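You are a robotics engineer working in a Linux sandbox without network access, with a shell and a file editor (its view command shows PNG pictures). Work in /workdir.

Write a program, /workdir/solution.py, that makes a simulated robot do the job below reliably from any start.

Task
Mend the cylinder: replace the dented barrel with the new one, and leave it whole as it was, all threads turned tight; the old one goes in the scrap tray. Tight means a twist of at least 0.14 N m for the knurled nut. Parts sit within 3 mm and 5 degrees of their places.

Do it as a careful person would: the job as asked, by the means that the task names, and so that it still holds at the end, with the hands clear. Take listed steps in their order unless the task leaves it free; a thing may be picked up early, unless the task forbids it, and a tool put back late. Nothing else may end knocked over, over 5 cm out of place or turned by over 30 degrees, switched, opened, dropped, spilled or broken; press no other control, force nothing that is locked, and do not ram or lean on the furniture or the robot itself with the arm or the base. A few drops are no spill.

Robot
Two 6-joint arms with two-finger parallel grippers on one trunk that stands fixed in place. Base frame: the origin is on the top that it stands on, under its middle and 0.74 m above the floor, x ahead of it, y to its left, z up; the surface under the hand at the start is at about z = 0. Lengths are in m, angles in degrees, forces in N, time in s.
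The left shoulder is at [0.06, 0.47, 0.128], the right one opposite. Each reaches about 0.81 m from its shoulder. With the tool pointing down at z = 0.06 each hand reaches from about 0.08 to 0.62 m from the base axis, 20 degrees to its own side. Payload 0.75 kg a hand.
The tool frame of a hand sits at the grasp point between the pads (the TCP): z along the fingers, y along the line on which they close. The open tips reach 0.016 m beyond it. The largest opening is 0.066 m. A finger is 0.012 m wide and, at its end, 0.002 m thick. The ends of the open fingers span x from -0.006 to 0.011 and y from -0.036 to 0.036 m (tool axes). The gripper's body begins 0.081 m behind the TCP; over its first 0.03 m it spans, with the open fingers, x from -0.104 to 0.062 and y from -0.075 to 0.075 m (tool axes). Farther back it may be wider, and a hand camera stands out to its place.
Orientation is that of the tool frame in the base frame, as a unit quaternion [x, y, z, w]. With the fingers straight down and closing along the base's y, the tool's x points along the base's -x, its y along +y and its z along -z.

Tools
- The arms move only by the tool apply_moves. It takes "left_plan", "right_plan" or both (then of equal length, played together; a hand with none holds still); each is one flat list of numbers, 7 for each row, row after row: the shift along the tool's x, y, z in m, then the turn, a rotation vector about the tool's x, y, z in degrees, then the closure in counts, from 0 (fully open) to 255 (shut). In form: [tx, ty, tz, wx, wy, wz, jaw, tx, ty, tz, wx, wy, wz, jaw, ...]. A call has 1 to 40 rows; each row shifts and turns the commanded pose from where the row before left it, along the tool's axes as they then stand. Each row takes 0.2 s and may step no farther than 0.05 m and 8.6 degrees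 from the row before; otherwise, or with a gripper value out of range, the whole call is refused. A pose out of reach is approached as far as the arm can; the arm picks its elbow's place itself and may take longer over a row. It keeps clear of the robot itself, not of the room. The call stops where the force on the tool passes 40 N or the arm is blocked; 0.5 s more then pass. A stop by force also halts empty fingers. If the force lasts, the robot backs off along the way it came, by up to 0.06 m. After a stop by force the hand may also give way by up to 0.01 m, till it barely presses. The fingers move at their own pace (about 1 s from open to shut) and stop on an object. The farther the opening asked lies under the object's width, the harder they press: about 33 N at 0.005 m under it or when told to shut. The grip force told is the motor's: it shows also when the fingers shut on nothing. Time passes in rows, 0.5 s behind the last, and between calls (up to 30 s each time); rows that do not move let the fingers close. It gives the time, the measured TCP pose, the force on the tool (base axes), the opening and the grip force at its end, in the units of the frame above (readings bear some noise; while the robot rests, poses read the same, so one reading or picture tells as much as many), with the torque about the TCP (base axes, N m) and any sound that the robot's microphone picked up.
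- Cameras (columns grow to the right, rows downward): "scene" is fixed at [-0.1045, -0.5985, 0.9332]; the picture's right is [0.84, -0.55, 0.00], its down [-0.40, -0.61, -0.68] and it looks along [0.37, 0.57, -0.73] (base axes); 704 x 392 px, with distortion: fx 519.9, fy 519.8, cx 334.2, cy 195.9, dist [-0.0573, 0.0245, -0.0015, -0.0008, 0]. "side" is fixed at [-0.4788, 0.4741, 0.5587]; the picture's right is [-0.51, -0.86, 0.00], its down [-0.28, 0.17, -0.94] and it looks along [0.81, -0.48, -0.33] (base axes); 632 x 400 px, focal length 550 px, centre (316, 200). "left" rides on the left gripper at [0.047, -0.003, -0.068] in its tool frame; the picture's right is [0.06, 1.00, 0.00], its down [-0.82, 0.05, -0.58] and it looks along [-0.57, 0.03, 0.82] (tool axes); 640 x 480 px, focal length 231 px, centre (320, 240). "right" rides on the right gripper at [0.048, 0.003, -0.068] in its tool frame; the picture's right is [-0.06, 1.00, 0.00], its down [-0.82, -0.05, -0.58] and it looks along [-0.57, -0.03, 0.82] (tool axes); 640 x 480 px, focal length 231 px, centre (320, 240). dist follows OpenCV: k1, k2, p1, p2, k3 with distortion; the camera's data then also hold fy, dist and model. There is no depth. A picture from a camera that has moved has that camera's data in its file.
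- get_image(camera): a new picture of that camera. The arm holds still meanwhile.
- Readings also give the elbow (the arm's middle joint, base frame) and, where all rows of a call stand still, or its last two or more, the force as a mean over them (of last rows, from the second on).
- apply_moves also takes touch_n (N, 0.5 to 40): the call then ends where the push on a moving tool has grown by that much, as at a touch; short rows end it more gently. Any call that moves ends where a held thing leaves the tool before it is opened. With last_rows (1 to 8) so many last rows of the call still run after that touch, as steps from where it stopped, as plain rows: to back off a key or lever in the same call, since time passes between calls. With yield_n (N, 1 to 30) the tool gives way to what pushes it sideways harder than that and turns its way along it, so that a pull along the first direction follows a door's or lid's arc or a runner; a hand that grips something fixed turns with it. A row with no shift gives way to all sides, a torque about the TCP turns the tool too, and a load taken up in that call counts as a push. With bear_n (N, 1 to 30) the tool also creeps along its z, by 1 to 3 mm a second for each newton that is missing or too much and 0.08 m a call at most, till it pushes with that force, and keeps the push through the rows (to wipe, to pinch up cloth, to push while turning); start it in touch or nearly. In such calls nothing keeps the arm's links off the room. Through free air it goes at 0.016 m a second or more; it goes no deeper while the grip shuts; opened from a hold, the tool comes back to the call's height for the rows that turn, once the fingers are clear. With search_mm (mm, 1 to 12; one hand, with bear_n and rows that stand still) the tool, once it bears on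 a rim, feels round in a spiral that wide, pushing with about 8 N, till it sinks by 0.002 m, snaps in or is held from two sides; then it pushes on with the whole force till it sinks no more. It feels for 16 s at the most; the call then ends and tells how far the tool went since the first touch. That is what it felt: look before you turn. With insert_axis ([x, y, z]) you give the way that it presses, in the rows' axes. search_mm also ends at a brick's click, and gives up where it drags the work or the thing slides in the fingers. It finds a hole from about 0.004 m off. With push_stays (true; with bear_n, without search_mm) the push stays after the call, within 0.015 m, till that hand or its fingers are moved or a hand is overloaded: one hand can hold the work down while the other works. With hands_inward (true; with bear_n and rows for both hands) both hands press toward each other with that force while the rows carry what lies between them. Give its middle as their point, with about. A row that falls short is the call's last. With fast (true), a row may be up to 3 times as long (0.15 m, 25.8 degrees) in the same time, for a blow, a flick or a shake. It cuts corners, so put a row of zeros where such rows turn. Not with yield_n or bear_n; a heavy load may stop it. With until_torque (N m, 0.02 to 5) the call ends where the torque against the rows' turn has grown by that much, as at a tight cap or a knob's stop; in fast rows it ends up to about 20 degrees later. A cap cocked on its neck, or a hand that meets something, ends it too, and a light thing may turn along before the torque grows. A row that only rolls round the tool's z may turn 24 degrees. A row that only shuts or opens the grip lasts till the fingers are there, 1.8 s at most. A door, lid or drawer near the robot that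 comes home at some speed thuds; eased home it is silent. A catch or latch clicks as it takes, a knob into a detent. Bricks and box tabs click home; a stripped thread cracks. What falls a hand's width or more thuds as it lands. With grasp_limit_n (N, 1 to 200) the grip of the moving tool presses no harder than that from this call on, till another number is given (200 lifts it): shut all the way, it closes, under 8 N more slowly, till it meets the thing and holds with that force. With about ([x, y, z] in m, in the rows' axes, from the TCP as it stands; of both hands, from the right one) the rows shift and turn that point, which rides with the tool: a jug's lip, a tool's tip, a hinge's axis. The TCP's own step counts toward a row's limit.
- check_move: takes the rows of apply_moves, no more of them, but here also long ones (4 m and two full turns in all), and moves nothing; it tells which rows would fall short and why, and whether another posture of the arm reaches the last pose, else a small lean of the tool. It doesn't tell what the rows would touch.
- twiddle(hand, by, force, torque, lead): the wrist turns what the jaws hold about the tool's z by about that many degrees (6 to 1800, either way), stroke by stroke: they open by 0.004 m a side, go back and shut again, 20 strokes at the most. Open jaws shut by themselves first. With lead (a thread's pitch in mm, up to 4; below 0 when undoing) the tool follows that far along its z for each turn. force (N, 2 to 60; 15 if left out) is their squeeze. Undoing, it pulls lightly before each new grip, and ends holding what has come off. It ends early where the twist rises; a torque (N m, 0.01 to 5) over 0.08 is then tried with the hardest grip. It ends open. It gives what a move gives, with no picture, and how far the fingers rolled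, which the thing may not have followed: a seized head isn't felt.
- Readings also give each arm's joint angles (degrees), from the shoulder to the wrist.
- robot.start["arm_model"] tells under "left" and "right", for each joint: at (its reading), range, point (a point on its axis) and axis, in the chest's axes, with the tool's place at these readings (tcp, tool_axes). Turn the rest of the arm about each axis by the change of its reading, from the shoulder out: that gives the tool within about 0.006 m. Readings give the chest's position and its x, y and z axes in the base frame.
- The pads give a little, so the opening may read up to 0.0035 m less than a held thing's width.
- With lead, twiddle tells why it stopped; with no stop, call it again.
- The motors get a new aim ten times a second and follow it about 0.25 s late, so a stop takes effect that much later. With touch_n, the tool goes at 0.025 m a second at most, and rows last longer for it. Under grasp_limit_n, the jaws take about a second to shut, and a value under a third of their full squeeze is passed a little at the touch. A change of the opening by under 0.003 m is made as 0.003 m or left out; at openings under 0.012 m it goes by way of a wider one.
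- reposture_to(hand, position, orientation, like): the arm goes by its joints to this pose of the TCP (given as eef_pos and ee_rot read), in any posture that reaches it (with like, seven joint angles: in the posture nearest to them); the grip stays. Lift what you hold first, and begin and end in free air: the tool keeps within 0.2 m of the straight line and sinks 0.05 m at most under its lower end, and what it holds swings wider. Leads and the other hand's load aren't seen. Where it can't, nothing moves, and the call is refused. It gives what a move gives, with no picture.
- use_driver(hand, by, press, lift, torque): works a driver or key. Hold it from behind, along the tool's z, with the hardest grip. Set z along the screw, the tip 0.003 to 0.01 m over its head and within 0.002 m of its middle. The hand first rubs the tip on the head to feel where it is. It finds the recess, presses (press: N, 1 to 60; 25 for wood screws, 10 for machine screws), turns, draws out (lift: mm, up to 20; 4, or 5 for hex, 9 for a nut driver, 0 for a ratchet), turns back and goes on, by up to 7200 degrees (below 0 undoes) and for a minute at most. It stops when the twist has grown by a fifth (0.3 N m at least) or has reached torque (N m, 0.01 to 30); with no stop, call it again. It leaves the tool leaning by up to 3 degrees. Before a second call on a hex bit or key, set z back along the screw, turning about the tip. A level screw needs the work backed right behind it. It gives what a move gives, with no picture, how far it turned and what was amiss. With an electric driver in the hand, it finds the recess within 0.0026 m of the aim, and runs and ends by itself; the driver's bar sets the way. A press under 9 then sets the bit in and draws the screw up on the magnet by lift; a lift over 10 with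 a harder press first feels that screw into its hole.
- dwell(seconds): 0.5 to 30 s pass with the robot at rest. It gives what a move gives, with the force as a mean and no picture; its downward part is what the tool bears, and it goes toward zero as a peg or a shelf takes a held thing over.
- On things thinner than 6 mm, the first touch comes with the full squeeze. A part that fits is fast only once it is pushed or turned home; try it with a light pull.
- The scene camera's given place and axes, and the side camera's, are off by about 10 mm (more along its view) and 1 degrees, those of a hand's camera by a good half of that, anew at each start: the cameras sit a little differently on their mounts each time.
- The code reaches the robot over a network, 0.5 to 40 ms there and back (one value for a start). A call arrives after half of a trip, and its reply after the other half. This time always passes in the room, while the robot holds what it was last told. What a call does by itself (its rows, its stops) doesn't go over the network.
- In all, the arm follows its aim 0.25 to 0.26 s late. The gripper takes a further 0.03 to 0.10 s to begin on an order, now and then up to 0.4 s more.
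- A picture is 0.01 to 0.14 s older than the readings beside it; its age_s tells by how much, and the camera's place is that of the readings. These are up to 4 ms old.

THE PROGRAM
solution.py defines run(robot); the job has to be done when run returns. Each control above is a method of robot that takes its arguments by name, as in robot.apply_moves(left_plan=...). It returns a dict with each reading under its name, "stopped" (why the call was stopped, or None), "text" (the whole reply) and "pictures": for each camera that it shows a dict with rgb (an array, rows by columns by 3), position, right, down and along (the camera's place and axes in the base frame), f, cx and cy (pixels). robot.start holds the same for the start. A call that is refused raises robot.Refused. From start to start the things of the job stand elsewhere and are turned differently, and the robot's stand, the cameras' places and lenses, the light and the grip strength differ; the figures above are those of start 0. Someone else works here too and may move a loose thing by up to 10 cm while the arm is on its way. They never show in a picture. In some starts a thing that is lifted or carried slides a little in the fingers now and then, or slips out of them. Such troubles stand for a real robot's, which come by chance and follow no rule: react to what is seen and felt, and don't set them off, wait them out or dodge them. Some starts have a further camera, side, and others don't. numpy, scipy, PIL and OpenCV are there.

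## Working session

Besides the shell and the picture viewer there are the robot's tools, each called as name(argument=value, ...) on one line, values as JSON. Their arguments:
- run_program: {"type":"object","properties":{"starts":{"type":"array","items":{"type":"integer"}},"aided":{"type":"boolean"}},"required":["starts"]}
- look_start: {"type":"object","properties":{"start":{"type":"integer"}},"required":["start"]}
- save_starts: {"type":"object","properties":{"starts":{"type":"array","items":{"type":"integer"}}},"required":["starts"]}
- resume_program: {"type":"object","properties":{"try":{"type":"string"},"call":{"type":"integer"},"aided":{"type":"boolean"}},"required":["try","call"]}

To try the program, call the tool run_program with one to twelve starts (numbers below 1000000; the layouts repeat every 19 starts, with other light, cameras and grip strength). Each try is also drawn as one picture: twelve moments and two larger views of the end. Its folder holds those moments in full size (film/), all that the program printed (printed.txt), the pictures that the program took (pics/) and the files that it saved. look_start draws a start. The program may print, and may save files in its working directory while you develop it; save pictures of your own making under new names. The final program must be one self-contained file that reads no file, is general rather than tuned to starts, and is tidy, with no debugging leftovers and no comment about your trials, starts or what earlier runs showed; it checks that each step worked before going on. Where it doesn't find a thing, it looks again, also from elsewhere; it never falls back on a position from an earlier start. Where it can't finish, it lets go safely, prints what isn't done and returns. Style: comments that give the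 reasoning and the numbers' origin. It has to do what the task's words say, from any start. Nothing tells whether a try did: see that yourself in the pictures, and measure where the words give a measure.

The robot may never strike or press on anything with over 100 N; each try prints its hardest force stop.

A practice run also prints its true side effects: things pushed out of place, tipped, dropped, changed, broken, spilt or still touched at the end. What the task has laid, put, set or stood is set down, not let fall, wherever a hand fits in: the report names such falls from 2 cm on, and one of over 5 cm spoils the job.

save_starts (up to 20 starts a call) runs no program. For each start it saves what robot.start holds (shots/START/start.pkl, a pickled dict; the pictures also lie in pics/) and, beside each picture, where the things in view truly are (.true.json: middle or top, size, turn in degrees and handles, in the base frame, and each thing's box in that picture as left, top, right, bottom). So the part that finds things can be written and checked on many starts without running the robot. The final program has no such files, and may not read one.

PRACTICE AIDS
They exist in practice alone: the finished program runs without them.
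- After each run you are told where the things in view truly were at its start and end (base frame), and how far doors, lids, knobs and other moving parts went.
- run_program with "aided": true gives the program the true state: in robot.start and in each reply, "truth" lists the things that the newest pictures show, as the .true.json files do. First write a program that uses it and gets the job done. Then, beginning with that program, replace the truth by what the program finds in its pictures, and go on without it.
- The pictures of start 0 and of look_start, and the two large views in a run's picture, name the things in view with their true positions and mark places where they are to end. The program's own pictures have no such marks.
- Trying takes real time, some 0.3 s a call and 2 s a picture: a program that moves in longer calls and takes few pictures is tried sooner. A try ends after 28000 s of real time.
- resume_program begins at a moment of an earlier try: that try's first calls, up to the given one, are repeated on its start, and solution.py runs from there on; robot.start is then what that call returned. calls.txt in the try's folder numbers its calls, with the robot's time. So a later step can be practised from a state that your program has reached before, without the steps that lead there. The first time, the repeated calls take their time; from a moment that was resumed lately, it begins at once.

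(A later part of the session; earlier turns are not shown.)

```bash
cd /workdir && cat src/p3_hand.py
```

```text
# ---------------------------------------------------------------- one arm

OPEN, SHUT = 0, 255
TIP = 16 * MM                                             # the fingertips lie this far beyond the TCP
FLIP = pose(axes=np.diag([-1.0, 1.0, -1.0]))              # fingers down, camera on the robot's side
SLACK = np.radians([0.13, 1.05, 0.42, 0.1, 0.27, 0.17])  # half the dead band of each joint, from step tests
SAG = np.radians([0.5, 2.0, 1.2, 0.6, 0.8, 0.6])         # the most that gravity and chance shift those bands
LOCAL_ERROR = spread_of(0.7, 0.15)                        # what joint offsets leave unexplained
WAIST = math.radians(76.5)                                # check_move: at 77 degrees the arm meets the trunk


class Trouble(Exception):
    """A step did not work out."""


class Missing(Trouble):
    """A part does not show where it should."""

    def __init__(self, part, view):
        super().__init__(f"the {part.name} is not where it was")
        self.views = [view]


class Hand:
    """An arm with its camera. Poses are the hand's true ones, as far as the pictures have shown them.

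    The motors' readings are off by a shifted base, an offset in each joint and a small rest that changes from
    place to place; a Kalman filter learns all three from pictures of the cylinder.
    """

    def __init__(self, robot, name):
        self.robot, self.name = robot, name
        start = robot.start
        model = start["arm_model"][name]
        chest = pose(start["chest position"], np.array(start["chest axes"]).T)
        self.live = [k for k, (low, high) in enumerate(model["range"]) if high > low]
        self.limits = np.radians(np.array(model["range"])[self.live])
        self.limits[0, 1] = WAIST
        self.rest = np.radians(np.array(model["at"])[self.live])
        self.axes = np.array(model["axis"])[self.live] @ chest[:3, :3].T
        self.axes /= np.linalg.norm(self.axes, axis=1, keepdims=True)
        self.pivots = move(chest, np.array(model["point"])[self.live])
        self.rest_pose = chest @ pose(model["tcp"], Rotation.from_matrix(np.array(model["tool_axes"]).T).as_matrix())
        self.arm_length = norm(self.pivots[2] - self.pivots[1]) + norm(self.pivots[4] - self.pivots[2])
        self.hand_length = norm(self.rest_pose[:3, 3] - self.pivots[4])
        self.side = np.sign(self.pivots[1, 1])
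        self.sense = np.sign(self.axes[5] @ self.rest_pose[:3, 2])
        self.given_mount = inv(self.rest_pose) @ Picture(start["pictures"][name]).given
        self.mount = self.wood = self.softness = None
        self.part = self.hold = self.grasp = None            # what it holds, that part's pose in it, and how it took it
        self.axis = -UP                                      # the way that the fingers point while they turn a nut
        self.errors = np.zeros(18)
        self.doubt = linalg.block_diag(spread_of([25, 25, 6], [0.3, 0.3, 3]), np.eye(6) * math.radians(2.5) ** 2, LOCAL_ERROR)
        self.q, self.jaw, self.reply = self.rest.copy(), OPEN, start
        self.gap = start[name + "_finger_gap"]
        self.aim, self.middle = self.rest.copy(), np.zeros(6)

    # -- kinematics

    def forward(self, q):
        """The pose that the motors would read, and its Jacobian."""
        T, J = np.eye(4), np.zeros((6, 6))
        for k in range(6):
            J[:3, k], J[3:, k] = move(T, self.pivots[k]), T[:3, :3] @ self.axes[k]
            R = rot(self.axes[k] * (q[k] - self.rest[k]))
            T = T @ pose(self.pivots[k] - R @ self.pivots[k], R)
        T = T @ self.rest_pose
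        J[:3] = np.cross(J[3:].T, T[:3, 3] - J[:3].T).T
        return T, J

    def inverse(self, T, q, limits):
        """Joint angles near q for a pose, and by how much they miss it (m; a degree counts as 0.5 mm)."""
        q, weight = q.copy(), np.array([1, 1, 1, 0.03, 0.03, 0.03])
        for _ in range(40):
            F, J = self.forward(q)
            miss = weight * np.r_[T[:3, 3] - F[:3, 3], rotvec(T[:3, :3] @ F[:3, :3].T)]
            J = J * weight[:, None]
            # A joint that is at its end and would go farther is left out.
            for _ in range(2):
                step = np.linalg.solve(J.T @ J + 1e-7 * np.eye(6), J.T @ miss)
                J[:, np.where(step > 0, q >= limits[:, 1], q <= limits[:, 0])] = 0
            q = np.clip(q + step * min(1.0, 0.4 / max(abs(step).max(), 1e-9)), *limits.T)
            if abs(step).max() < 1e-5:
                break
        return q, norm(miss)

    def tool_at(self, q, errors):
        return twist(errors[:6]) @ self.forward(q + errors[6:12])[0] @ twist(errors[12:])

    @property
    def tool(self):
        return self.tool_at(self.q, self.errors)

    @property
    def base(self):
        """The robot's base frame on the map."""
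        return shift(*self.errors[:2]) @ spin(math.degrees(self.errors[5]))

    @property
    def shoulder(self):
        return move(self.base, self.pivots[1])

    @property
    def camera(self):
        return self.tool @ self.mount

    @property
    def held(self):
        return self.tool @ self.hold

    def joints_for(self, T, near):
        e = self.errors
        q, miss = self.inverse(inv(twist(e[:6])) @ T @ inv(twist(e[12:])), near + e[6:12], self.limits + e[6:12, None])
        return q - e[6:12], miss

    def waist_for(self, wrists):
        """What the first joint reads with the wrist at these places, taken from the shoulder."""
        x, y = np.moveaxis(wrists[..., :2] @ self.base[:2, :2], -1, 0)
        return np.arctan2(-self.side * y, x) - self.errors[6]

    def slope(self):
        """How the tool's pose, in its own axes, changes with each of the 18 errors."""
        back = inv(self.tool)
        return np.array([untwist(back @ self.tool_at(self.q, self.errors + d)) for d in 1e-5 * np.eye(18)]).T / 1e-5

    # -- readings

    def read(self, reply):
        """Take the joint angles from a reply, refined by its TCP position, which has more digits."""
        self.reply, self.gap = reply, reply[self.name + "_finger_gap"]
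        q = np.radians(np.array(reply[self.name + "_joint angles"])[self.live])
        F, J = self.forward(q)
        turn = Rotation.from_quat(reply[self.name + "_ee_rot"]).as_matrix()
        weight = 1 / np.array([0.12 * MM] * 3 + [0.0008] * 3)
        miss = np.r_[reply[self.name + "_eef_pos"] - F[:3, 3], rotvec(turn @ F[:3, :3].T)]
        q = q + np.linalg.lstsq(np.r_[J * weight[:, None], np.eye(6) / 0.0007], np.r_[miss * weight, np.zeros(6)], rcond=None)[0]
        # The local error fades with the way travelled (over about 0.1 m), and every move adds a little doubt about it.
        keep = math.exp(-norm((q - self.q) * [4, 4, 4, 2, 2, 0.7]))
        fade = np.r_[np.ones(12), np.full(6, keep)]
        self.errors, self.doubt = self.errors * fade, self.doubt * np.outer(fade, fade)
        self.doubt[12:, 12:] += (1.03 - keep ** 2) * LOCAL_ERROR
        self.q = q

    def picture(self):
        """A new picture, in which the fingers are marked as hiding what lies behind them."""
        pic = Picture(self.robot.get_image(camera=self.name)["pictures"][self.name])
        if self.mount is None:
            self.mount, self.wood = self.find_mount(pic), wood_tint(pic)
            self.softness = self.find_softness(pic)
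        pic.sharpen(self.softness)
        mask = np.zeros(pic.free.shape, np.uint8)
        for side in (-1, 1):
            outline = (FINGER_OUTLINE + [0, self.gap / 2, 0]) * [1, side, 1]
            cv2.fillPoly(mask, [np.rint(pic.project(move(inv(self.mount), outline))).astype(np.int32)], 1)
        pic.free = cv2.dilate(mask, np.ones((7, 7), np.uint8)) == 0
        return pic

    def find_mount(self, pic):
        """Where the camera truly sits on the hand, from the dark outline of the open fingers."""
        fingers, back = finger_shape(self.gap), inv(self.given_mount)
        points, ways = fingers.points[::2], fingers.ways[::2]
        flesh = np.outer(np.sign(points[:, 1]), [0, self.gap / 2 + 8 * MM, 0]) + [4 * MM, 0, -5 * MM]
        pixels, inward = in_picture(pic, self.given_mount, points, ways)
        inward *= np.sign((inward * (pic.project(move(back, flesh)) - pixels)).sum(1, keepdims=True))
        grey = cv2.GaussianBlur(np.log(pic.image.mean(2) + 20), (0, 0), 1.5)
        best = np.zeros(3)
        for span, step in ((18, 2), (2.8, 0.7)):
            axis = np.arange(-span, span + 1e-9, step) * MM
            grid = best + np.stack(np.meshgrid(axis, axis, axis), -1).reshape(-1, 3)
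            pixels = pic.project(move(back, points - grid[:, None]))
            dark, light = [ndimage.map_coordinates(grey, np.moveaxis(pixels + d * inward, -1, 0)[::-1], order=0, mode="nearest")
                           for d in (2.5 * step, -2.5 * step)]
            best = grid[np.clip(light - dark, -0.5, 0.5).sum(1).argmax()]
        camera = pose(best) @ self.given_mount
        M, _ = fit_pose(lambda M: (move(M, fingers.points), fingers.ways @ M[:3, :3].T), pic, camera, camera,
                        spread_of(4, 1), [4, 3, 3, 2, 2, 1.5, 1, 1, 0.8, 0.8])
        if support(pic, camera, [(fingers, M)])[0] < 0.6:
            raise Trouble(f"the {self.name} camera does not show the fingers clearly")
        return inv(M) @ camera

    def find_softness(self, pic):
        """How much sharpening brings this camera's edges to the contrast of a crisp one's, which are 0.7 pixels wide."""
        fingers = finger_shape(self.gap)
        slopes = pic.contrast(*in_picture(pic, self.mount, fingers.points, fingers.ways), 5)[1]
        width = np.median(0.5 * slopes.sum(1) / slopes.max(1)) / math.sqrt(2 * math.pi)
        return float(np.clip(3 * (width - 0.7), 0, 2))

    def locate(self, pic, things, hiding=()):
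        """Correct the hand's pose from a picture of things that stand fixed. Returns whether they were recognised."""
        tool, camera, slope = self.tool, self.camera, self.slope()
        dice, best = np.random.default_rng(0), (0.0, None)
        for attempt in range(6):
            wide = slope @ self.doubt @ slope.T + (spread_of(1.5, 0.4) if attempt else spread_of(0.2, 0.05))
            guess = tool @ twist(dice.multivariate_normal(np.zeros(6), wide) * (attempt > 1)) @ inv(tool)
            points, ways = visible_edges(pic, camera, moved(guess, things), hiding)
            if len(points) < 80:
                continue
            # Three standard deviations of the picture's shift, for things 0.15 m away.
            reach = 3 * pic.f * math.sqrt(np.trace(wide[3:, 3:]) / 3 + np.trace(wide[:3, :3]) / 3 / 0.15 ** 2)
            if reach > 5:
                guess = best_shift(pic, camera, points, ways, min(round(reach), 40)) @ guess
            M, _ = fit_pose(lambda M: visible_edges(pic, camera, moved(M @ guess, things), hiding), pic, camera, tool,
                            4 * wide, [3, 3, 2, 2, 1.5, 1.5, 1, 1] if reach > 5 else [2, 1.5, 1.5, 1, 1])
            best = max(best, (support(pic, camera, moved(M @ guess, things), hiding)[0], M @ guess), key=first)
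            if best[0] > 0.75:
                break
        self.score = best[0]
        if best[0] > 0.66:
            self.correct(pic, things, hiding, best[1])
        return best[0] > 0.66

    def correct(self, pic, things, hiding, motion):
        """The filter's update, for things that appear moved by about `motion` from their true places."""
        tool, camera, slope, before = self.tool, self.camera, self.slope(), self.errors
        M, noise = fit_pose(lambda M: visible_edges(pic, camera, moved(M @ motion, things), hiding), pic, camera, tool,
                            spread_of(10, 3), [1, 0.8, 0.8])
        seen = inv(M @ motion) @ tool
        gain = self.doubt @ slope.T @ np.linalg.inv(slope @ self.doubt @ slope.T + noise + spread_of(0.05, 0.02))
        # Large corrections are not linear, so the update is repeated about its own result.
        for _ in range(3):
            self.errors = before + gain @ (untwist(inv(self.tool) @ seen) + slope @ (self.errors - before))
        self.doubt = self.doubt - gain @ slope @ self.doubt
        self.doubt = (self.doubt + self.doubt.T) / 2

    # -- moving

    def anchor(self):
        """Rows count from a commanded pose that is never told. This sets it outright, to where the arm rests."""
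        self.aim = np.clip(self.q + self.middle, *self.limits.T)
        T, like = self.forward(self.aim)[0], np.zeros(7)
        like[self.live] = np.degrees(self.aim)
        try:
            self.read(self.robot.reposture_to(hand=self.name, position=T[:3, 3].tolist(), like=like.tolist(),
                                              orientation=Rotation.from_matrix(T[:3, :3]).as_quat().tolist()))
        except self.robot.Refused as refusal:
            raise Trouble(f"the {self.name} arm is stuck: {refusal}") from refusal

    def call(self, rows, aim, **options):
        """Play rows that end at this aim. Returns whether a rise in torque ended them; any other stop is trouble."""
        try:
            reply = self.robot.apply_moves(**{self.name + "_plan": [float(x) for row in rows for x in row]}, **options)
        except self.robot.Refused as refusal:
            raise Trouble(f"a move was refused: {refusal}") from refusal
        self.read(reply)
        stopped = reply["stopped"]
        self.aim = self.q.copy() if stopped else aim
        if stopped and "torque grew" in stopped:
            return True
        if stopped or "out of reach" in reply["text"]:
            self.anchor()
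            raise Trouble(stopped or f"the {self.name} arm fell short")
        return False

    def follow(self, path):
        """Go through these joint angles, one row each, leading every joint by its dead band.

        A joint that is to stay is aimed near the middle of its band, as it would creep at the edge.
        """
        aims, q, travel = [self.aim], self.q, np.zeros(6)
        lead = 0.3 * np.clip(self.aim - q - self.middle, -SLACK, SLACK)
        for goal in path:
            step = goal - q
            lead = np.where(abs(step) > 3e-4, np.sign(step) * SLACK, lead)
            travel = np.where(step * travel >= 0, travel + step, step)
            q, aim = goal, np.clip(goal + self.middle + lead, self.limits[:, 0] + 0.003, self.limits[:, 1] + 0.002)
            d = untwist(inv(self.forward(aims[-1])[0]) @ self.forward(aim)[0])
            count = math.ceil(max(norm(d[:3]) / 0.04, norm(d[3:]) / math.radians(8), 1e-6))
            aims += list(np.linspace(aims[-1], aim, count + 1)[1:])
        for begin in range(0, len(aims) - 1, 39):
            part = aims[begin:begin + 40]
            poses = [self.forward(aim)[0] for aim in part]
            steps = [untwist(inv(a) @ b) for a, b in zip(poses, poses[1:])] + [np.zeros(6)]
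            self.call([[*d[:3], *np.degrees(d[3:]), self.jaw] for d in steps], part[-1])
        # What a driven joint falls short by is partly chance and partly the band's middle, which moves with gravity.
        self.middle = self.middle + np.select([abs(travel) > 0.03, abs(travel) > 3e-4], [0.7, 0.35]) * (q - self.q)
        lag = self.aim - self.q
        self.middle = np.clip(np.clip(self.middle, lag - 1.1 * SLACK - 0.002, lag + 1.1 * SLACK + 0.002), -SAG, SAG)

    def line_to(self, T, step):
        """Poses along the straight line from here to T, where a turn about the fingers goes the way the wrist allows."""
        last, miss = self.joints_for(T, self.guess_joints(T))
        if miss > 3 * MM:
            raise Trouble(f"the {self.name} hand cannot reach {np.round(T[:3, 3], 3)}")
        here, turn = self.tool[:3, 3], abs(last - self.q)
        count = 1 + math.ceil(max(norm(T[:3, 3] - here) / step, (turn[0] + turn[5]) / math.radians(7), turn[3:5].sum() / math.radians(5), 1e-6))
        tools = np.array([self.tool_at(q, self.errors) for q in np.linspace(self.q, last, count)])
        tools[:, :3, 3] = np.linspace(here, T[:3, 3], count)
        return tools

    def guess_joints(self, T):
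        """A first guess for the inverse kinematics: elbow up, waist towards T, wrist roll within its range."""
        q = np.radians([0, 5, 85, 0, 90, 0])
        for joint in (0, 5):
            F, J = self.forward(q)
            have, want = (F[:2, 3] - self.pivots[1, :2], T[:2, 3] - self.shoulder[:2]) if joint == 0 else (F[:2, 1], T[:2, 1])
            q[joint] = math.atan2(have[0] * want[1] - have[1] * want[0], have @ want) * np.sign(J[5, joint])
        return q

    def go_through(self, tools):
        path = [self.q]
        for T in tools:
            path.append(self.joints_for(T, path[-1])[0])
        self.follow(path[1:])

    def go(self, T, step=0.025):
        self.go_through(self.line_to(T, step)[1:])

    def feel_to(self, T, stride):
        """Go straight up or down to T in short legs, and stop where something is in the way. Returns how far short that was.

        The force reading is mostly friction. But the arm is soft, so it falls short where it is blocked, and pushes with
        only some newtons for each millimetre of that. In free air it falls short by up to half a degree of the shoulder.
        """
        way = T[2, 3] - self.tool[2, 3]
        blocked, middle = math.radians(0.7) * abs(self.forward(self.q)[1][2, 1]), self.middle

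        def short():
            return (T[2, 3] - self.tool[2, 3]) * np.sign(way)

        for left in np.r_[np.linspace(abs(way), 0, 1 + math.ceil(abs(way) / stride))[1:], -1.5 * MM]:
            if short() > 2 * MM or left >= 0:
                self.go(shift(z=-left * np.sign(way)) @ T, 0.004)
                if short() - left > blocked:
                    self.middle = middle
                    break
        return max(short(), 0.0)

    def raised(self, T, height):
        """The pose from which the shoulder alone lowers the hand by this much, to T."""
        q = self.joints_for(T, self.q)[0]
        q[1] += height / self.forward(q)[1][2, 1]
        return self.tool_at(q, self.errors)

    def dip(self, depth):
        """Lower the hand by the shoulder alone. All other joints stick, so it keeps to its line within 0.2 mm or so."""
        self.follow([self.q - np.eye(6)[1] * depth / self.forward(self.q)[1][2, 1]])

    def settle(self, T, within=0.5 * MM, along=1.5 * MM, degrees=0.8, point=np.eye(4), tries=12):
        """Trim the pose till `point` (a pose in the hand) is where T would bring it. Returns whether it got there.

        Each move ends some tenths of a millimetre off by chance, and the more so the more the big joints take part.
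        """
        allowed = np.r_[within, within, along, np.radians([degrees, degrees, degrees])]
        for attempt in range(tries + 1):
            def miss(q):
                return untwist(inv(T @ point) @ self.tool_at(q, self.errors) @ point) / allowed

            now = miss(self.q)
            if max(norm(now[:2]), abs(now[2]), norm(now[3:5]), abs(now[5])) < 1:
                return True
            slope = np.array([miss(self.q + d) - now for d in 1e-5 * np.eye(6)]).T / 1e-5
            for joints in ([0, 4], [0, 3, 4, 5], [0, 2, 3, 4, 5], [0, 1, 2, 3, 4, 5]):
                step = np.zeros(6)
                step[joints] = -np.linalg.lstsq(slope[:, joints], now, rcond=None)[0]
                if abs(now + slope @ step).max() < 0.6:
                    break
            if attempt < tries:
                self.follow([np.clip(self.q + step * min(1.0, 0.02 / abs(step).max()), *self.limits.T)])
        return False

    @property
    def grips(self):
        """The pads give, so the opening reads up to 3.5 mm short."""
        return self.jaw == SHUT and max(self.grasp.width - 4 * MM, 0.5 * MM) < self.gap < self.grasp.width + 2.5 * MM

    @property
    def ajar(self):
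        """The jaw's value that frees the part: 243 counts span the full opening of 66 mm."""
        return OPEN if self.grasp is None else float(243 * (1 - self.grasp.opening / 0.066))

    def set_jaw(self, jaw):
        self.jaw = jaw
        self.call([[0] * 6 + [jaw]] * 2, self.aim)

    @property
    def roll(self):
        """The last joint's aim in degrees; it grows clockwise as seen from behind the hand, as when doing up a nut."""
        return self.sense * math.degrees(self.aim[5])

    def roll_to(self, roll, jaw, step=23.9, **options):
        """Set the fingers, then turn the last joint alone. Returns whether a rise in torque ended that."""
        turn = roll - self.roll
        count = max(1, min(37, math.ceil(abs(turn) / step)))
        rows = [[0] * 6 + [jaw]] * (jaw != self.jaw) + [[0] * 5 + [turn / count, jaw]] * count + [[0] * 6 + [jaw]] * 2
        self.jaw = jaw
        return self.call(rows, np.r_[self.aim[:5], self.sense * math.radians(roll)], **options)

    @property
    def torque(self):
        """The torque that the hand puts on what it holds, about the fingers' axis; positive when doing up."""
        return -float(self.forward(self.q)[0][:3, 2] @ self.reply[self.name + "_moment"])
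```

```bash
cd /workdir && cat src/p4_bench.py src/p5_things.py
```

```text
# ---------------------------------------------------------------- the bench as a map

CELL = 0.005
CELLS = np.stack(np.meshgrid(np.arange(-0.25, 0.75, CELL), np.arange(-0.75, 0.75, CELL), indexing="ij"), -1)


def cell_of(points):
    index = np.rint((np.asarray(points)[..., :2] - CELLS[0, 0]) / CELL).astype(int)
    return tuple(np.moveaxis(np.clip(index, 0, np.array(CELLS.shape[:2]) - 1), -1, 0))


def footprint(T, half_x, half_y):
    """Each cell's distance from a rectangle; negative inside it."""
    beyond = abs((CELLS - T[:2, 3]) @ spin(heading(T))[:2, :2]) - (half_x, half_y)
    return np.linalg.norm(np.maximum(beyond, 0), axis=2) + np.minimum(beyond.max(2), 0)


def grow(grid, radius):
    size = 2 * round(radius / CELL) + 1
    return cv2.dilate(grid.astype(np.float32), cv2.getStructuringElement(cv2.MORPH_ELLIPSE, (size, size)))


def tint(colours):
    """Colour without brightness, as a complex number: its angle is the hue and its size the saturation."""
    r, g, b = np.moveaxis(np.log(colours + 4), -1, 0)
    return r - (g + b) / 2 + 0.866j * (g - b)


def wood_tint(pic):
    """Most of what lies above the fingers in a hand's picture is bench."""
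    tints = tint(pic.image[:pic.height * 2 // 5:2, ::2]).ravel()
    warm = tints[(abs(tints) > 0.15) & (abs(np.angle(tints) - 0.63) < 0.35)]
    return complex(np.median(warm.real), np.median(warm.imag))


def hues(colours, wood):
    """Which colours are wood, paint or metal. They are judged against the wood, as the cameras differ in saturation."""
    ratio = tint(colours) / wood
    strength, hue, lit = abs(ratio), np.degrees(np.angle(ratio)), colours.max(-1) > 40

    def near(angle, width):
        return lit & (abs(wrap(hue - angle)) < width)

    # Brass is a little yellower and much deeper than the wood; where it glares it is paler but yellower still.
    brass = near(24, 21) & (strength > 0.55) & (strength + hue / 18 > 1.7)
    return {"wood": (abs(ratio - 1.12) < 0.45) & (colours[..., 1] > 55) & ~brass, "brass": brass,
            "red": near(-36, 16) & (strength > 1.2), "blue": near(185, 35) & (strength > 0.5)}


class View:
    """A hand's picture with the camera's pose, and what the hand holds in front of it."""

    def __init__(self, hand, pic):
        self.pic, self.camera, self.wood = pic, hand.camera, hand.wood
        self.hiding = [(hand.part.shape, hand.held)] if hand.part else []

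    def hues_at(self, points, hiding):
        local = move(inv(self.camera), points)
        pixels = self.pic.project(local)
        seen = self.pic.shows(pixels) & (local[..., 2] > 0.01)
        for shape, T in hiding:
            seen[seen] = ~shape.hides(move(inv(T), self.camera[:3, 3]), move(inv(T), points[seen]))
        return {"seen": seen, **{name: found & seen for name, found in hues(self.pic.colours(pixels), self.wood).items()}}

    def level(self, z):
        """The colours of the map's cells at this height. Slanting views are left out, as they err too much."""
        near = np.linalg.norm(CELLS - self.camera[:2, 3], axis=2) < 1.5 * self.camera[2, 3]
        found = self.hues_at(np.dstack([CELLS, np.full(CELLS.shape[:2], z)]), self.hiding)
        return {name: cells & near for name, cells in found.items()}


def find_patch(views, colour, z, outside):
    """Where a flat pattern covers most of this colour and least wood: the share of it in that colour, and its pose.

    `outside(xy)` is the distance from the pattern in its own axes.
    """
    levels = [view.level(z) for view in views]
    wood, paint = (sum(level[name].astype(np.float32) for level in levels) for name in ("wood", colour))
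    evidence = ((paint - wood) / np.maximum(paint + wood, 1)).astype(np.float32)
    span = np.arange(-24, 25) * CELL
    around, best = np.stack(np.meshgrid(span, span, indexing="ij"), -1), (0.0, None)
    for yaw in range(-90, 90, 3):
        inside = np.clip(0.5 - outside(around @ spin(yaw)[:2, :2]) / CELL, 0, 1).astype(np.float32)
        score = cv2.filter2D(evidence, -1, inside / inside.sum(), borderType=cv2.BORDER_CONSTANT)
        if score.max() > best[0]:
            best = (float(score.max()), shift(*CELLS.reshape(-1, 2)[score.argmax()]) @ spin(yaw))
    return best


def outside_nuts(xy):
    return np.linalg.norm(abs(xy) - 23 * MM, axis=-1) - 10.8 * MM


def outside_tray(xy):
    return (abs(xy) - TRAY_HALF).max(-1)


def recognise(view):
    """Find the whole cylinder with a hand whose tilt is not yet known.

    The four brass heads give the top; a search through the tilts then lays the rest onto the picture.
    Returns the fit's quality and the cylinder's pose as this hand sees it.
    """
    pic, camera, top = view.pic, view.camera, shift(z=(NUT_SEAT + 20) * MM)
    things = Bench(np.eye(4)).landmarks()
    share, heads = find_patch([view], "brass", top[2, 3], outside_nuts)
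    best = (0.0, None)
    if share < 0.25:
        return best

    def fitted(T, low, spread):
        def edges_at(M):
            points, ways = visible_edges(pic, camera, moved(M @ T, things))
            high = move(inv(M @ T), points)[:, 2] > low
            return points[high], ways[high]

        return fit_pose(edges_at, pic, camera, T @ top, spread, [4, 3, 3, 2, 2, 1.5, 1.5, 1, 1, 0.8])[0] @ T

    for quarter in (0, 90):
        rough = fitted(heads @ spin(quarter), (NUT_SEAT - 1) * MM, spread_of(15, 4))
        points, ways = visible_edges(pic, inv(rough) @ camera, things)
        tilts = np.arange(-8, 8.1, 0.7)
        poses = rough @ top @ grid_of([0], [0], [-4 * MM, 0, 4 * MM], tilts, tilts, [-2, 0, 2]) @ inv(top)
        low = points[:, 2] < COVER_SEAT * MM
        if low.sum() > 30:
            for T in poses[np.argsort(-scan(pic, camera, points[low], ways[low], poses, 2))[:8]]:
                T = fitted(T, -1, spread_of(10, 3))
                best = max(best, (support(pic, camera, moved(T, things))[0], T), key=first)
    return best
# ---------------------------------------------------------------- what stands where

TALL = 70 * MM              # the tallest loose thing is a barrel
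SURE, LIKELY = 0.72, 0.62   # shares of a part's edges that show: mostly over 0.75 for the part itself, under 0.6 by chance


class Grasp:
    """The tool's pose in a part's frame, the width held, how far the fingers open, and how little the grasp is liked."""

    def __init__(self, T, width, opening, price=0.0):
        self.pose, self.width, self.opening, self.price = T, width, opening, price
        self.by_wall = width < 10 * MM


def tipped(degrees):
    """A turn of the hand about the line on which its fingers close."""
    return pose(axes=rot([0, math.radians(degrees), 0]))


class Part:
    """A loose part. Sizes in mm: `rings` are heights and radii that enclose it, `grip` is the TCP's height over its seating face."""

    def __init__(self, name, shape, seat, rings, width, grip, opening, square=False, tube=False, play=0):
        self.name, self.shape, self.seat, self.square, self.tube = name, shape, seat, square, tube
        self.width, self.radius, self.grip, self.opening, self.play = np.array([width, rings[-1][1], grip, opening, play]) * MM
        self.hull = np.concatenate([Shape().circle(0, 0, z, radius, 4 if square else 32).points for z, radius in rings])
        self.centre = (rings[0][0] + rings[-1][0]) / 2 * MM * UP
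        # How it may come to rest: a tube is the same either way up, and a nut can also lean on its shank.
        self.tips = (0, 90) if self.tube else (0, 180, 90) if square else (0, 180, 90, 62)
        self.pose, self.mounted = seat, True
        self.turn, self.tried = 0.0, []   # how the hand is turned on it, and the ways in which it could not be taken

    def grasps(self, T, mounted):
        """From above, or tilted to reach farther or past the cylinder; a nut is turned with as little tilt as can be.

        A barrel that stands in a tight corner can be taken by its wall, which gives the hand 25 mm more room.
        A fallen part is taken by its middle, and so near the fingertips that these stay clear of the bench.
        """
        on_thread, tip = mounted and self.play, tip_of(T)
        if tip:
            for tilt in [sign * tilt for tilt in range(tip - 45, min(tip + 46, 181), 15) for sign in (1, -1)]:
                for back in (3, 10.5):
                    T = pose(self.centre) @ FLIP @ tipped(tilt) @ shift(-2.5 * MM, 0, -back * MM)
                    yield Grasp(T, self.width, self.opening, back / 10 + abs(abs(tilt) - tip) / 45)
            return
        for tilt in range(-12, 13) if on_thread else (0, 6, -6, 10, -10, 15, -15, 25, -25, 35, -35, 45, -45):
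            yield Grasp(shift(z=self.grip) @ FLIP @ tipped(tilt), self.width, self.opening, abs(tilt) / (3 if on_thread else 12))
            for side in (-25, 25) if self.tube and abs(tilt) <= 15 else ():
                yield Grasp(shift(y=side * MM, z=71 * MM) @ FLIP @ tipped(tilt), 3.5 * MM, 16 * MM, 2 + abs(tilt) / 12)

    @property
    def rise(self):
        return self.pose[2, 3] - self.seat[2, 3]

    @property
    def seated(self):
        return self.mounted and self.rise < 2 * MM

    @property
    def middle(self):
        return move(self.pose, self.centre)

    def span(self, T):
        """The heights of its lowest and highest points at T."""
        heights = move(T, self.hull)[:, 2]
        return heights.min(), heights.max()

    def way_out(self, T, mounted):
        """How far the part has to rise from T to be over the rods, or over any loose thing."""
        return max((ROD_TOP * MM if mounted else TALL) - self.span(T)[0], 0) + 15 * MM

    def seen_at(self, T):
        """Take a pose from a picture. On its seat only the height is in doubt, as the rods guide every part."""
        off = (inv(self.seat) @ T)[:3, 3]
        self.mounted = norm(off[:2]) < 4 * MM and off[2] > -3 * MM and T[2, 3] < (ROD_TOP - 1) * MM and T[2, 2] > 0.99
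        if self.mounted and off[2] < self.play + 3 * MM:
            T = self.seat @ shift(z=max(off[2], 0))
        elif lean(T) < 3:
            T = about(move(T, self.centre), pose(axes=rot(np.cross(T[:3, 2], UP) * T[2, 2]))) @ T
        self.pose = T


class Tray:
    def __init__(self, colour, rim):
        self.colour, self.rim, self.floor, self.pose = colour, rim * MM, 4 * MM, None
        self.shape = Shape().outline(*(TRAY_HALF / MM - 1.5), rim, 24)

    def find(self, views):
        """Look for the tray by its colour, then lay its rim onto the picture that shows it best."""
        share, T = find_patch(views, self.colour, self.rim / 2, outside_tray)
        if share > 0.5:
            score, fitted = max((self.fit(view, T) for view in views), key=first)
            self.pose = fitted if score > 0.6 else T

    def fit(self, view, T):
        score, T = fit_thing(view.pic, view.camera, self.shape, T, spread_of([6, 6, 0.5], [0.1, 0.1, 4]), view.hiding)
        return score, shift(*T[:2, 3]) @ spin(heading(T))

    def confirm(self, view):
        """Whether the tray is still in its place: none of what shows of its floor may be wood."""
        level, inside = view.level(self.floor), footprint(self.pose, *TRAY_HALF) < -0.01
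        paint, wood = level[self.colour][inside].sum(), level["wood"][inside].sum()
        score, T = self.fit(view, self.pose)
        if wood > 0.1 * paint:
            return False
        if score > 0.6:
            self.pose = T
        return True

    def covers(self, T, margin=0.0):
        return outside_tray(move(inv(self.pose), T[:3, 3])[:2]) < -margin


class Bench:
    """The cylinder with its parts, the trays, and a map of what the hands must keep clear of."""

    def __init__(self, stand):
        self.stand, self.origin = stand, np.eye(4)
        self.old, self.new = [Part(name, shape, stand @ shift(z=BARREL_SEAT * MM), [(0, 26.1), (70, 26.1)], 52.2, 60, 63, tube=True)
                              for name, shape in (("dented barrel", OLD_BARREL), ("new barrel", NEW_BARREL))]
        self.new.pose, self.new.mounted = None, False
        self.cover = Part("end cover", COVER, stand @ shift(z=COVER_SEAT * MM), [(-5, 42.4), (22, 42.4)], 60, 15, 66, square=True)
        self.nuts = [Part(f"nut {k + 1}", NUT, stand @ shift(x * MM, y * MM, NUT_SEAT * MM), [(0, 6.5), (8, 10.85), (20, 10.85)],
                          21.7, 19, 31, play=THREAD) for k, (x, y) in enumerate(CORNERS)]
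        self.parts = [self.old, self.new, self.cover] + self.nuts
        self.scrap_tray, self.parts_tray = Tray("red", 35), Tray("blue", 16)
        self.bare = np.zeros(CELLS.shape[:2], bool)
        self.lifted = None

    def standing(self):
        return [part for part in self.parts if part.pose is not None and part is not self.lifted]

    def trays(self):
        return [tray for tray in (self.scrap_tray, self.parts_tray) if tray.pose is not None]

    def landmarks(self):
        return [(STAND, self.stand)] + [(part.shape, part.seat) for part in self.standing() if part.seated]

    def can_take(self, part):
        """Whether the part's seat is there and not taken by another part."""
        barrels = [barrel for barrel in (self.old, self.new) if barrel.mounted and barrel is not part]
        return self.cover.mounted if part.play else bool(barrels) == (part is self.cover)

    def note(self, views):
        """Mark as bare the one big patch of wood; knots and specks of paint in it don't count, nor brown print beside it."""
        levels = [view.level(0) for view in views]
        votes = sum(ndimage.binary_opening(ndimage.binary_closing(level["wood"]), np.ones((5, 5))).astype(int) for level in levels)
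        # Near the cylinder one view is enough, as most are blocked by it. Elsewhere white card can pass for wood in one.
        needed = np.where(footprint(self.stand, 0, 0) < 0.13, 0, 0.4 * sum(level["seen"].astype(int) for level in levels))
        wood = self.bare | (votes > needed) | (footprint(self.stand, 0.05, 0.075) < 0.02)
        for tray in self.trays():
            wood |= footprint(tray.pose, *TRAY_HALF) < 0.02
        patches = ndimage.label(wood)[0]
        self.bare = ~ndimage.binary_opening(patches != patches[cell_of(self.stand[:3, 3])], np.ones((7, 7)), border_value=1)

    def skyline(self, without=None):
        """The height of what stands on each cell.

        What was never seen bare is taken to rise as steeply and as high as the leaflet, the tallest thing about.
        """
        heights = np.minimum(1.8 * CELL * ndimage.distance_transform_edt(~self.bare), 0.275)
        mast = self.origin @ shift(x=-0.14)   # the mast leans back from the robot's middle
        blocks = [(footprint(self.stand, 0.05, 0.075) < 0, 0.013), (footprint(self.stand, 0.04, 0.043) < 0, 0.046),
                  (footprint(self.stand, 0.03, 0.03) < 0, BARREL_SEAT * MM), (footprint(self.stand, 0.026, 0.026) < 0, ROD_TOP * MM),
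                  (footprint(self.origin, 0, 0) < 0.05, 0.08), (footprint(mast, 0.12, 0) < 0.03, 0.6)]
        blocks += [(abs(footprint(tray.pose, *TRAY_HALF) + 0.002) < 0.004, tray.rim) for tray in self.trays()]
        for part in [part for part in self.standing() if part is not without]:
            radius = np.linalg.norm((move(part.pose, part.hull) - part.middle)[:, :2], axis=1).max()
            blocks.append((footprint(pose(part.middle), 0, 0) < radius, part.span(part.pose)[1]))
        for cells, top in blocks:
            heights = np.maximum(heights, cells * top)
        return heights

    def floors(self):
        """The height at which a thing comes to rest on each cell: the bench, a tray, the base plate, or on top of the cylinder."""
        heights = 7.5 * MM * (footprint(self.stand, 0.05, 0.075) < 0)
        heights[footprint(self.stand, 0.03, 0.03) < 0] = (NUT_SEAT if self.cover.seated else ROD_TOP) * MM
        for tray in self.trays():
            heights[footprint(tray.pose, *TRAY_HALF) < 0] = tray.floor
        return heights

    def on_floor(self, part, T):
        """The part's pose when it has sunk from T onto whatever is under it."""
        return shift(z=self.floors()[cell_of(move(T, part.centre))] - part.span(T)[0]) @ T

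    def sight(self, view, part, T, around=0):
        """How well a view shows the part near T, and its pose there; None if it is hidden. It may be so many mm farther off."""
        others = [(STAND, self.stand)] + [(other.shape, other.pose) for other in self.standing() if other is not part] + view.hiding
        turns = part.square or tip_of(T) == 90

        def fitted(T, leaning=0.5):
            spread = spread_of([4, 4, 1.5 + leaning / 3], [leaning, leaning, 5 if turns else 0.01])
            score, T = fit_thing(view.pic, view.camera, part.shape, T, spread, others, pose(move(T, part.centre)))
            # From afar a nut has few edges, which print or a knot in the wood can mimic; its brass they cannot.
            if part.play:
                head = view.hues_at(move(T, NUT_HEAD), others)
                score *= min(1.0, 1.5 - np.mean(head["seen"] & ~head["brass"]))
            return score - leaning / 100, T

        points, ways = visible_edges(view.pic, inv(T) @ view.camera, [(part.shape, np.eye(4))], moved(inv(T), others))
        if len(points) < 20:
            return 0.0, None
        best = fitted(T)
        if around and best[0] < 0.8:
            shifts = np.arange(-around, around + 0.1, 1.0) * MM
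            poses = about(move(T, part.centre), grid_of(shifts, shifts, [0], [0], [0], range(-12, 13, 3) if turns else [0])) @ T
            best = max([best] + [fitted(T) for T in poses[np.argsort(-scan(view.pic, view.camera, points, ways, poses, 2))[:3]]], key=first)
            best = max(best, fitted(best[1], 8), key=first)
        return best

    def seats(self, part, rise):
        """The part's poses from its seat up the rods."""
        return [part.seat @ shift(z=z) for z in np.arange(0, rise + 1e-6, 3 * MM)] * self.can_take(part)

    def leads(self, view, part, tip, near):
        """The places where a view most looks like the part's upper half when it rests tipped like this: anywhere, or near its last place."""
        pic, eye, floors = view.pic, view.camera[:3, 3], self.floors()
        free = footprint(pose(part.middle), 0, 0) < 0.025 if near else grow(self.bare, 0.03) > 0
        for other in self.standing():
            if other is not part and (other.play or not other.mounted):
                free &= footprint(pose(other.middle), 0, 0) > other.width / 2
        rest = spin(heading(part.seat)) @ tipped(tip) @ pose(-part.centre)
        points, ways = part.shape.edges(move(inv(rest), 0.3 * UP))
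        upper = np.flatnonzero(move(rest, points)[:, 2] > 0)[::2]
        step = (5 if near else 10) * (2 if part.play else 1)
        yaws = range(0, 180 if part.tube else 360, step) if tip % 180 else range(-45, 45, step) if part.square else [0]
        pixels = np.stack(np.meshgrid(np.arange(0, pic.width, 3), np.arange(0, pic.height, 3)), -1).reshape(-1, 2)
        pixels = pixels[pic.shows(pixels)]
        if part.play:
            pixels = pixels[ndimage.maximum_filter(hues(pic.image, view.wood)["brass"], 11)[pixels[:, 1], pixels[:, 0]]]
        places = []
        for floor in np.unique(floors):
            middles = pic.on_level(view.camera, pixels, floor - part.span(rest)[0])
            cells = cell_of(middles)
            places += list(middles[free[cells] & (floors[cells] == floor) & (np.linalg.norm(middles - eye, axis=1) < 1.7 * eye[2])])
        if not places:
            return
        poses = np.tile(np.array([spin(yaw) @ rest for yaw in yaws]), (len(places), 1, 1))
        places = np.repeat(places, len(yaws), 0)
        poses[:, :3, 3] += places
        scores = scan(pic, view.camera, points[upper], ways[upper], poses, 2)
        for _ in range(4):
            best = scores.argmax()
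            scores[np.linalg.norm(places - places[best], axis=1) < (3 * MM if near else part.radius)] = 0
            yield self.sight(view, part, poses[best], 3 if near else 0)[1]

    def search(self, views, part, near=False):
        """Look for a part on the rods and all over the bench, or only near its last place. Returns how well the views agree, and its pose."""
        best, self.cands = (0.0, None), []
        for tip in part.tips:
            leads = [T for view in views for T in self.leads(view, part, tip, near)]
            leads += self.seats(part, ROD_TOP * MM - part.seat[2, 3]) * (tip == 0)
            for T in [T for T in leads if T is not None]:
                fits = [(*self.sight(view, part, T), (0.35 / norm(T[:3, 3] - view.camera[:3, 3])) ** 2) for view in views]
                fits = [fit for fit in fits if fit[1] is not None]
                # Near views count for more, and half a far view's vote for chance keeps a single likeness from winning.
                score = np.average([fit[0] for fit in fits] + [0.5], weights=[fit[2] for fit in fits] + [0.5])
                if fits and score > best[0]:
                    best = (score, max(fits, key=first)[1])
                if fits: self.cands.append((score, max(fits, key=first)[1], [f[0] for f in fits]))
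            if best[0] > SURE and not near:
                break
        return best
```

```bash
cd /workdir && cat src/p6_plan.py
```

```text
# ---------------------------------------------------------------- choosing grasps, spots and routes

TURNS = np.arange(0, 360, 3)
SPINS = np.array([spin(turn) for turn in TURNS])
MARGINS = {0: math.inf, 5: 4.0, 10: 3.0, 20: 1.0, 30: 0.3}   # what it costs to come nearer than so many mm to anything

# The gripper from the front is a cross (data sheet and pictures of it), here as boxes between two corners: the rail,
# the bar and wrist behind it, the camera on one side and a spare housing on the other.
BOXES = np.array([[(-22, -75, -110), (22, 75, -72)], [(-35, -39, -230), (35, 39, -85)],
                  [(35, -15, -125), (66, 15, -54)], [(-104, -22, -125), (-35, 22, -96)]]) * MM


def lattice(xs, ys, zs):
    return np.array([(x, y, z) for x in xs for y in ys for z in zs])


def box_points(low, high):
    """Points over a box's front, and down its four long edges."""
    xs, ys, zs = [np.linspace(a, b, 1 + math.ceil((b - a) / 0.016)) for a, b in zip(low, high)]
    return np.r_[lattice(xs, ys, zs[-1:]), lattice(xs[[0, -1]], ys[[0, -1]], zs[:-1:2])]


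BODY = np.concatenate([box_points(*box) for box in BOXES])
FINGER = np.r_[lattice((-2, 8), (0, 2), [16]), lattice((-8, 12), (0, 9), [0]), lattice((-14, 15), (2, 16), [-17]),
               lattice((-21, 0, 22), (4, 19), [-30]), lattice((-27, -9, 9, 27), (6, 21), [-43])] * MM
ROD_POINTS = lattice((-23, 23), (-23, 23), range(BARREL_SEAT, ROD_TOP + 1, 20)) * MM


def hand_points(gap):
    finger = FINGER + [0, gap / 2, 0]
    return np.r_[finger, finger * [1, -1, 1], BODY]


def carried(tools, points):
    return points @ tools[:, :3, :3].transpose(0, 2, 1) + tools[:, None, :3, 3]


def padded(skyline, mm):
    heights = grow(skyline, mm * MM)
    return heights + (heights > 0.005) * min(mm, 15) * MM


def headroom(skyline, points):
    """How far each set of points could sink before one of them meets the skyline."""
    return (points[..., 2] - skyline[cell_of(points)]).min(1)


def wrist_from_shoulder(hand, tools):
    return tools[:, :3, 3] - hand.hand_length * tools[:, :3, 2] - hand.shoulder


def wrist_angles(hand, tools, wrist):
    """The sine of the angle by which the fingers point below the forearm, and about what the last two joints read, in degrees.

    Upper arm and forearm are about equally long.
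    """
    out = np.linalg.norm(wrist[:, :2], axis=1)
    slant = np.arctan2(wrist[:, 2], out) - np.arccos(np.minimum(np.linalg.norm(wrist, axis=1) / hand.arm_length, 1))
    forearm = np.c_[wrist[:, :2] * (np.cos(slant) / out)[:, None], np.sin(slant)]
    hinge = np.cross(forearm, tools[:, :3, 2])
    bend = (hinge * np.cross(UP, wrist)).sum(1) / out
    pitch = np.arctan2(np.linalg.norm(hinge, axis=1), (forearm * tools[:, :3, 2]).sum(1))
    roll = np.arctan2((hinge * tools[:, :3, 0]).sum(1), (hinge * tools[:, :3, 1]).sum(1))
    return bend, np.degrees(pitch), abs(np.degrees(roll))


class Planner:
    """Plans for one part on the bench as it now stands. A grasp is the tool's pose in the part's frame."""

    def __init__(self, bench, part=None):
        self.bench, self.part = bench, part
        self.skyline = bench.skyline(without=part)
        # The map is too coarse for grasps close beside the rods, so their distance is reckoned apart.
        no_rods = np.where(self.skyline == ROD_TOP * MM, BARREL_SEAT * MM, self.skyline)
        self.padded = {mm: padded(no_rods, mm) for mm in MARGINS}

    def costs(self, hand, T, mounted, grasp):
        """How awkward each of TURNS is for holding the part at T and lifting it clear."""
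        part = self.part
        tools = T @ SPINS @ grasp.pose
        wrist = wrist_from_shoulder(hand, tools)
        lifted = wrist + part.way_out(T, mounted) * UP
        slack = hand.arm_length - np.linalg.norm(lifted, axis=1)
        (bend, _, roll), pitch = wrist_angles(hand, tools, wrist), wrist_angles(hand, tools, lifted)[1]
        # Where the hand comes into line with the forearm, the wrist's joints have to whirl round.
        cost = np.maximum(0.05 - slack, 0) / 0.015 + roll / 150 + 6 * np.maximum(0.45 - bend, 0)
        fit = (slack > 0.012) & (roll < 158) & (pitch < 120) & (bend > 0.2) & (np.linalg.norm(wrist[:, :2], axis=1) > 0.16)
        fit &= hand.waist_for(wrist) < WAIST - math.radians(0.3 if mounted and part.play else 0.8)
        if part.square or mounted and not part.play:
            fit &= (TURNS % 90 == 0) & (not grasp.by_wall)
        if tip_of(T) == 90:
            fit &= (abs(tools[:, 2, 1]) < (0.07 if part.square else 0.03)) & (tools[:, 2, 2] < -0.6)
        # What has failed from one side is rather tried from another.
        cost += 1.5 * sum(tools[:, :3, 0] @ tried > 0.94 for tried in part.tried)
        cost[~fit], tools = math.inf, tools[fit]
        if not fit.any():
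            return cost
        # Squared up to the cylinder, the fingers pass between the rods more closely than the map can tell.
        points = carried(tools, BODY if mounted else hand_points(grasp.opening))
        body, tips = points[:, -len(BODY):, 2].min(1), points[..., 2].min(1) - part.span(T)[0]
        cost[fit] += np.select([(body < 5 * MM) | (tips < 1 * MM) & (not mounted), body < 15 * MM], [math.inf, 1.5])
        for mm, price in MARGINS.items():
            cost[fit] += np.where(headroom(self.padded[mm], points) < 0, price, 0)
        rods = ((move(self.bench.stand, ROD_POINTS) - tools[:, None, :3, 3]) @ tools[:, :3, :3])[:, :, None]
        gap = np.linalg.norm(np.maximum(np.maximum(BOXES[:, 0] - rods, rods - BOXES[:, 1]), 0), axis=3).min((1, 2)) - 3 * MM
        cost[fit] += np.where(gap < 2.5 * MM, math.inf, np.maximum(0.04 / np.maximum(gap, MM) - 1.3, 0))
        return cost

    def placing(self, hand, grasp, turn, goals):
        """The cost and the pose of the best way to put the part at one of the goals; the cover keeps its turn."""
        best = (math.inf, None)
        for rank, goal in enumerate(goals):
            if 0.04 * rank < best[0]:
                cost = self.costs(hand, goal, goal is self.part.seat, grasp) + 0.04 * rank
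                k = turn // 3 if self.part.square and not tip_of(self.part.pose) else cost.argmin()
                best = min(best, (cost[k], goal @ SPINS[k]), key=first)
        return best

    def takings(self, hands, T, mounted):
        """The ways to take the part from T as (cost, hand, turn, grasp), the best first."""
        ways = []
        for rank, hand in enumerate(hands):
            for grasp in self.part.grasps(T, mounted):
                cost = self.costs(hand, T, mounted, grasp) + grasp.price + rank
                ways += [(cost[k], hand, TURNS[k], grasp) for k in np.argsort(cost)[:4 if self.part.square else 1] if cost[k] < math.inf]
        return sorted(ways, key=first)

    def best_of(self, ways, goals):
        """The way of taking that is cheapest together with putting the part at one of the goals."""
        best = (math.inf, None, None, None)
        for cost, hand, turn, grasp in ways:
            if cost < best[0]:
                best = min(best, (cost + self.placing(hand, grasp, turn, goals)[0], hand, turn, grasp), key=first)
        return best

    def spots(self, hands, near, count, spacing, in_tray=False):
        """Places where the part can stand with room for the fingers: in the parts tray, or else those nearest to a point."""
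        bench, part = self.bench, self.part
        free = CELL * ndimage.distance_transform_edt(self.skyline < 0.005) > part.radius + 0.026
        free &= CELL * ndimage.distance_transform_edt(self.skyline < 0.1) > 0.085
        free &= np.any([(abs(footprint(pose(hand.shoulder), 0, 0) - 0.36) < 0.17)
                        & (hand.waist_for(CELLS - hand.shoulder[:2]) < WAIST - math.radians(2)) for hand in hands], axis=0)
        spots, distance = [], footprint(pose(near), 0, 0)
        if in_tray and bench.parts_tray.pose is not None:
            slots = [bench.parts_tray.pose @ shift(1.35 * x * MM, 1.2 * y * MM) for x, y in CORNERS]
            spots = [T for T in slots if free[cell_of(T[:3, 3])]]
        free &= (bench.floors() == 0) & (not spots)
        while free.any() and len(spots) < count:
            spots.append(shift(*CELLS.reshape(-1, 2)[np.where(free, distance, math.inf).argmin()]) @ spin(heading(part.seat)))
            free &= footprint(spots[-1], 0, 0) > spacing
        return [bench.on_floor(part, T) for T in spots]

    def transfer(self, hands, goals):
        """The hand, turn and grasp for the next leg, and that leg's goals: a stop on the way, if no one grasp serves both ends."""
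        part = self.part
        ways = self.takings(hands, part.pose, part.mounted)
        best = self.righting(hands, ways) if tip_of(part.pose) else (*self.best_of(ways, goals), goals)
        for rank, stop in enumerate(self.spots(hands, part.middle, 80, 0.03) if best[0] > 6 and not tip_of(part.pose) else []):
            cost, *leg = self.best_of(ways, [stop])
            cost += 1 + 0.03 * rank
            if cost + 0.5 < best[0]:
                best = min(best, (cost + self.best_of(self.takings(hands, stop, False), goals[:3])[0], *leg, [stop]), key=first)
        if best[1] is None:
            raise Trouble(f"no hand can move the {part.name} from where it is")
        return best[1:]

    def righting(self, hands, ways):
        """A fallen part gets a quarter turn: taken with the hand 45 degrees to one side, put down with it 45 to the other.

        Where there is no room for that, it is first laid somewhere else.
        """
        part, best = self.part, (math.inf, None)
        spots = self.spots(hands, part.middle, 24, 0.04)
        for tip, price in ((tip_of(part.pose) - 90, 0), (tip_of(part.pose), 4)):
            # A grasp that serves for a quarter turn leans 45 degrees from the part's axis at one end of it and 135 at the other.
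            suited = [way for way in ways if -way[3].pose[2, 2] > math.cos(math.radians(tip + 46))]
            for rank, spot in enumerate(spots):
                for yaw in range(0, 360, 30) if tip == 90 else [0]:
                    stop = about(move(spot, part.centre), spin(yaw) @ tipped(tip)) @ spot
                    stop = shift(z=-part.span(stop)[0]) @ stop
                    cost, *leg = self.best_of(suited, [stop])
                    cost += price + 0.05 * rank
                    if cost + 1 < best[0]:
                        onward = [way[0] for way in self.takings(hands, stop, False)
                                  if tip == 0 or -way[3].pose[2, 2] > math.cos(math.radians(tip - 44))]
                        best = min(best, (cost + min(onward, default=math.inf), *leg, [stop]), key=first)
        return best

    def route(self, hand, T):
        """Tool poses from over the hand's place to over T, high enough to clear everything yet within reach."""
        points = hand_points(hand.gap)
        if hand.part:
            points = np.r_[points, move(hand.hold, hand.part.hull)]
        # Any loose thing may have been moved into the way.
        skyline = np.maximum(padded(self.skyline, 20), TALL + 10 * MM)
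        straight = hand.line_to(T, 0.02)
        share = np.linspace(0, 1, len(straight))
        inward = hand.shoulder[:2] - straight[:, :2, 3].mean(0)
        for bow in (0, 0.04, 0.08, 0.12, 0.16):
            tools = straight.copy()
            tools[:, :2, 3] += np.outer(4 * bow * share * (1 - share), inward / norm(inward))
            z, wrist = tools[:, 2, 3], wrist_from_shoulder(hand, tools)
            lowest = ndimage.maximum_filter1d(z - headroom(skyline, carried(tools, points)), 3)
            highest = z - wrist[:, 2] + np.sqrt(np.maximum((hand.arm_length - 0.004) ** 2 - (wrist[:, :2] ** 2).sum(1), 0))
            if (lowest < np.minimum(highest, 0.36)).all():
                tools[:, 2, 3] = np.maximum(np.minimum(np.maximum(z, lowest.max()), highest - 0.03), lowest)
                return tools
        raise Trouble(f"the {hand.name} hand has no clear way to {np.round(T[:3, 3], 3)}")
```

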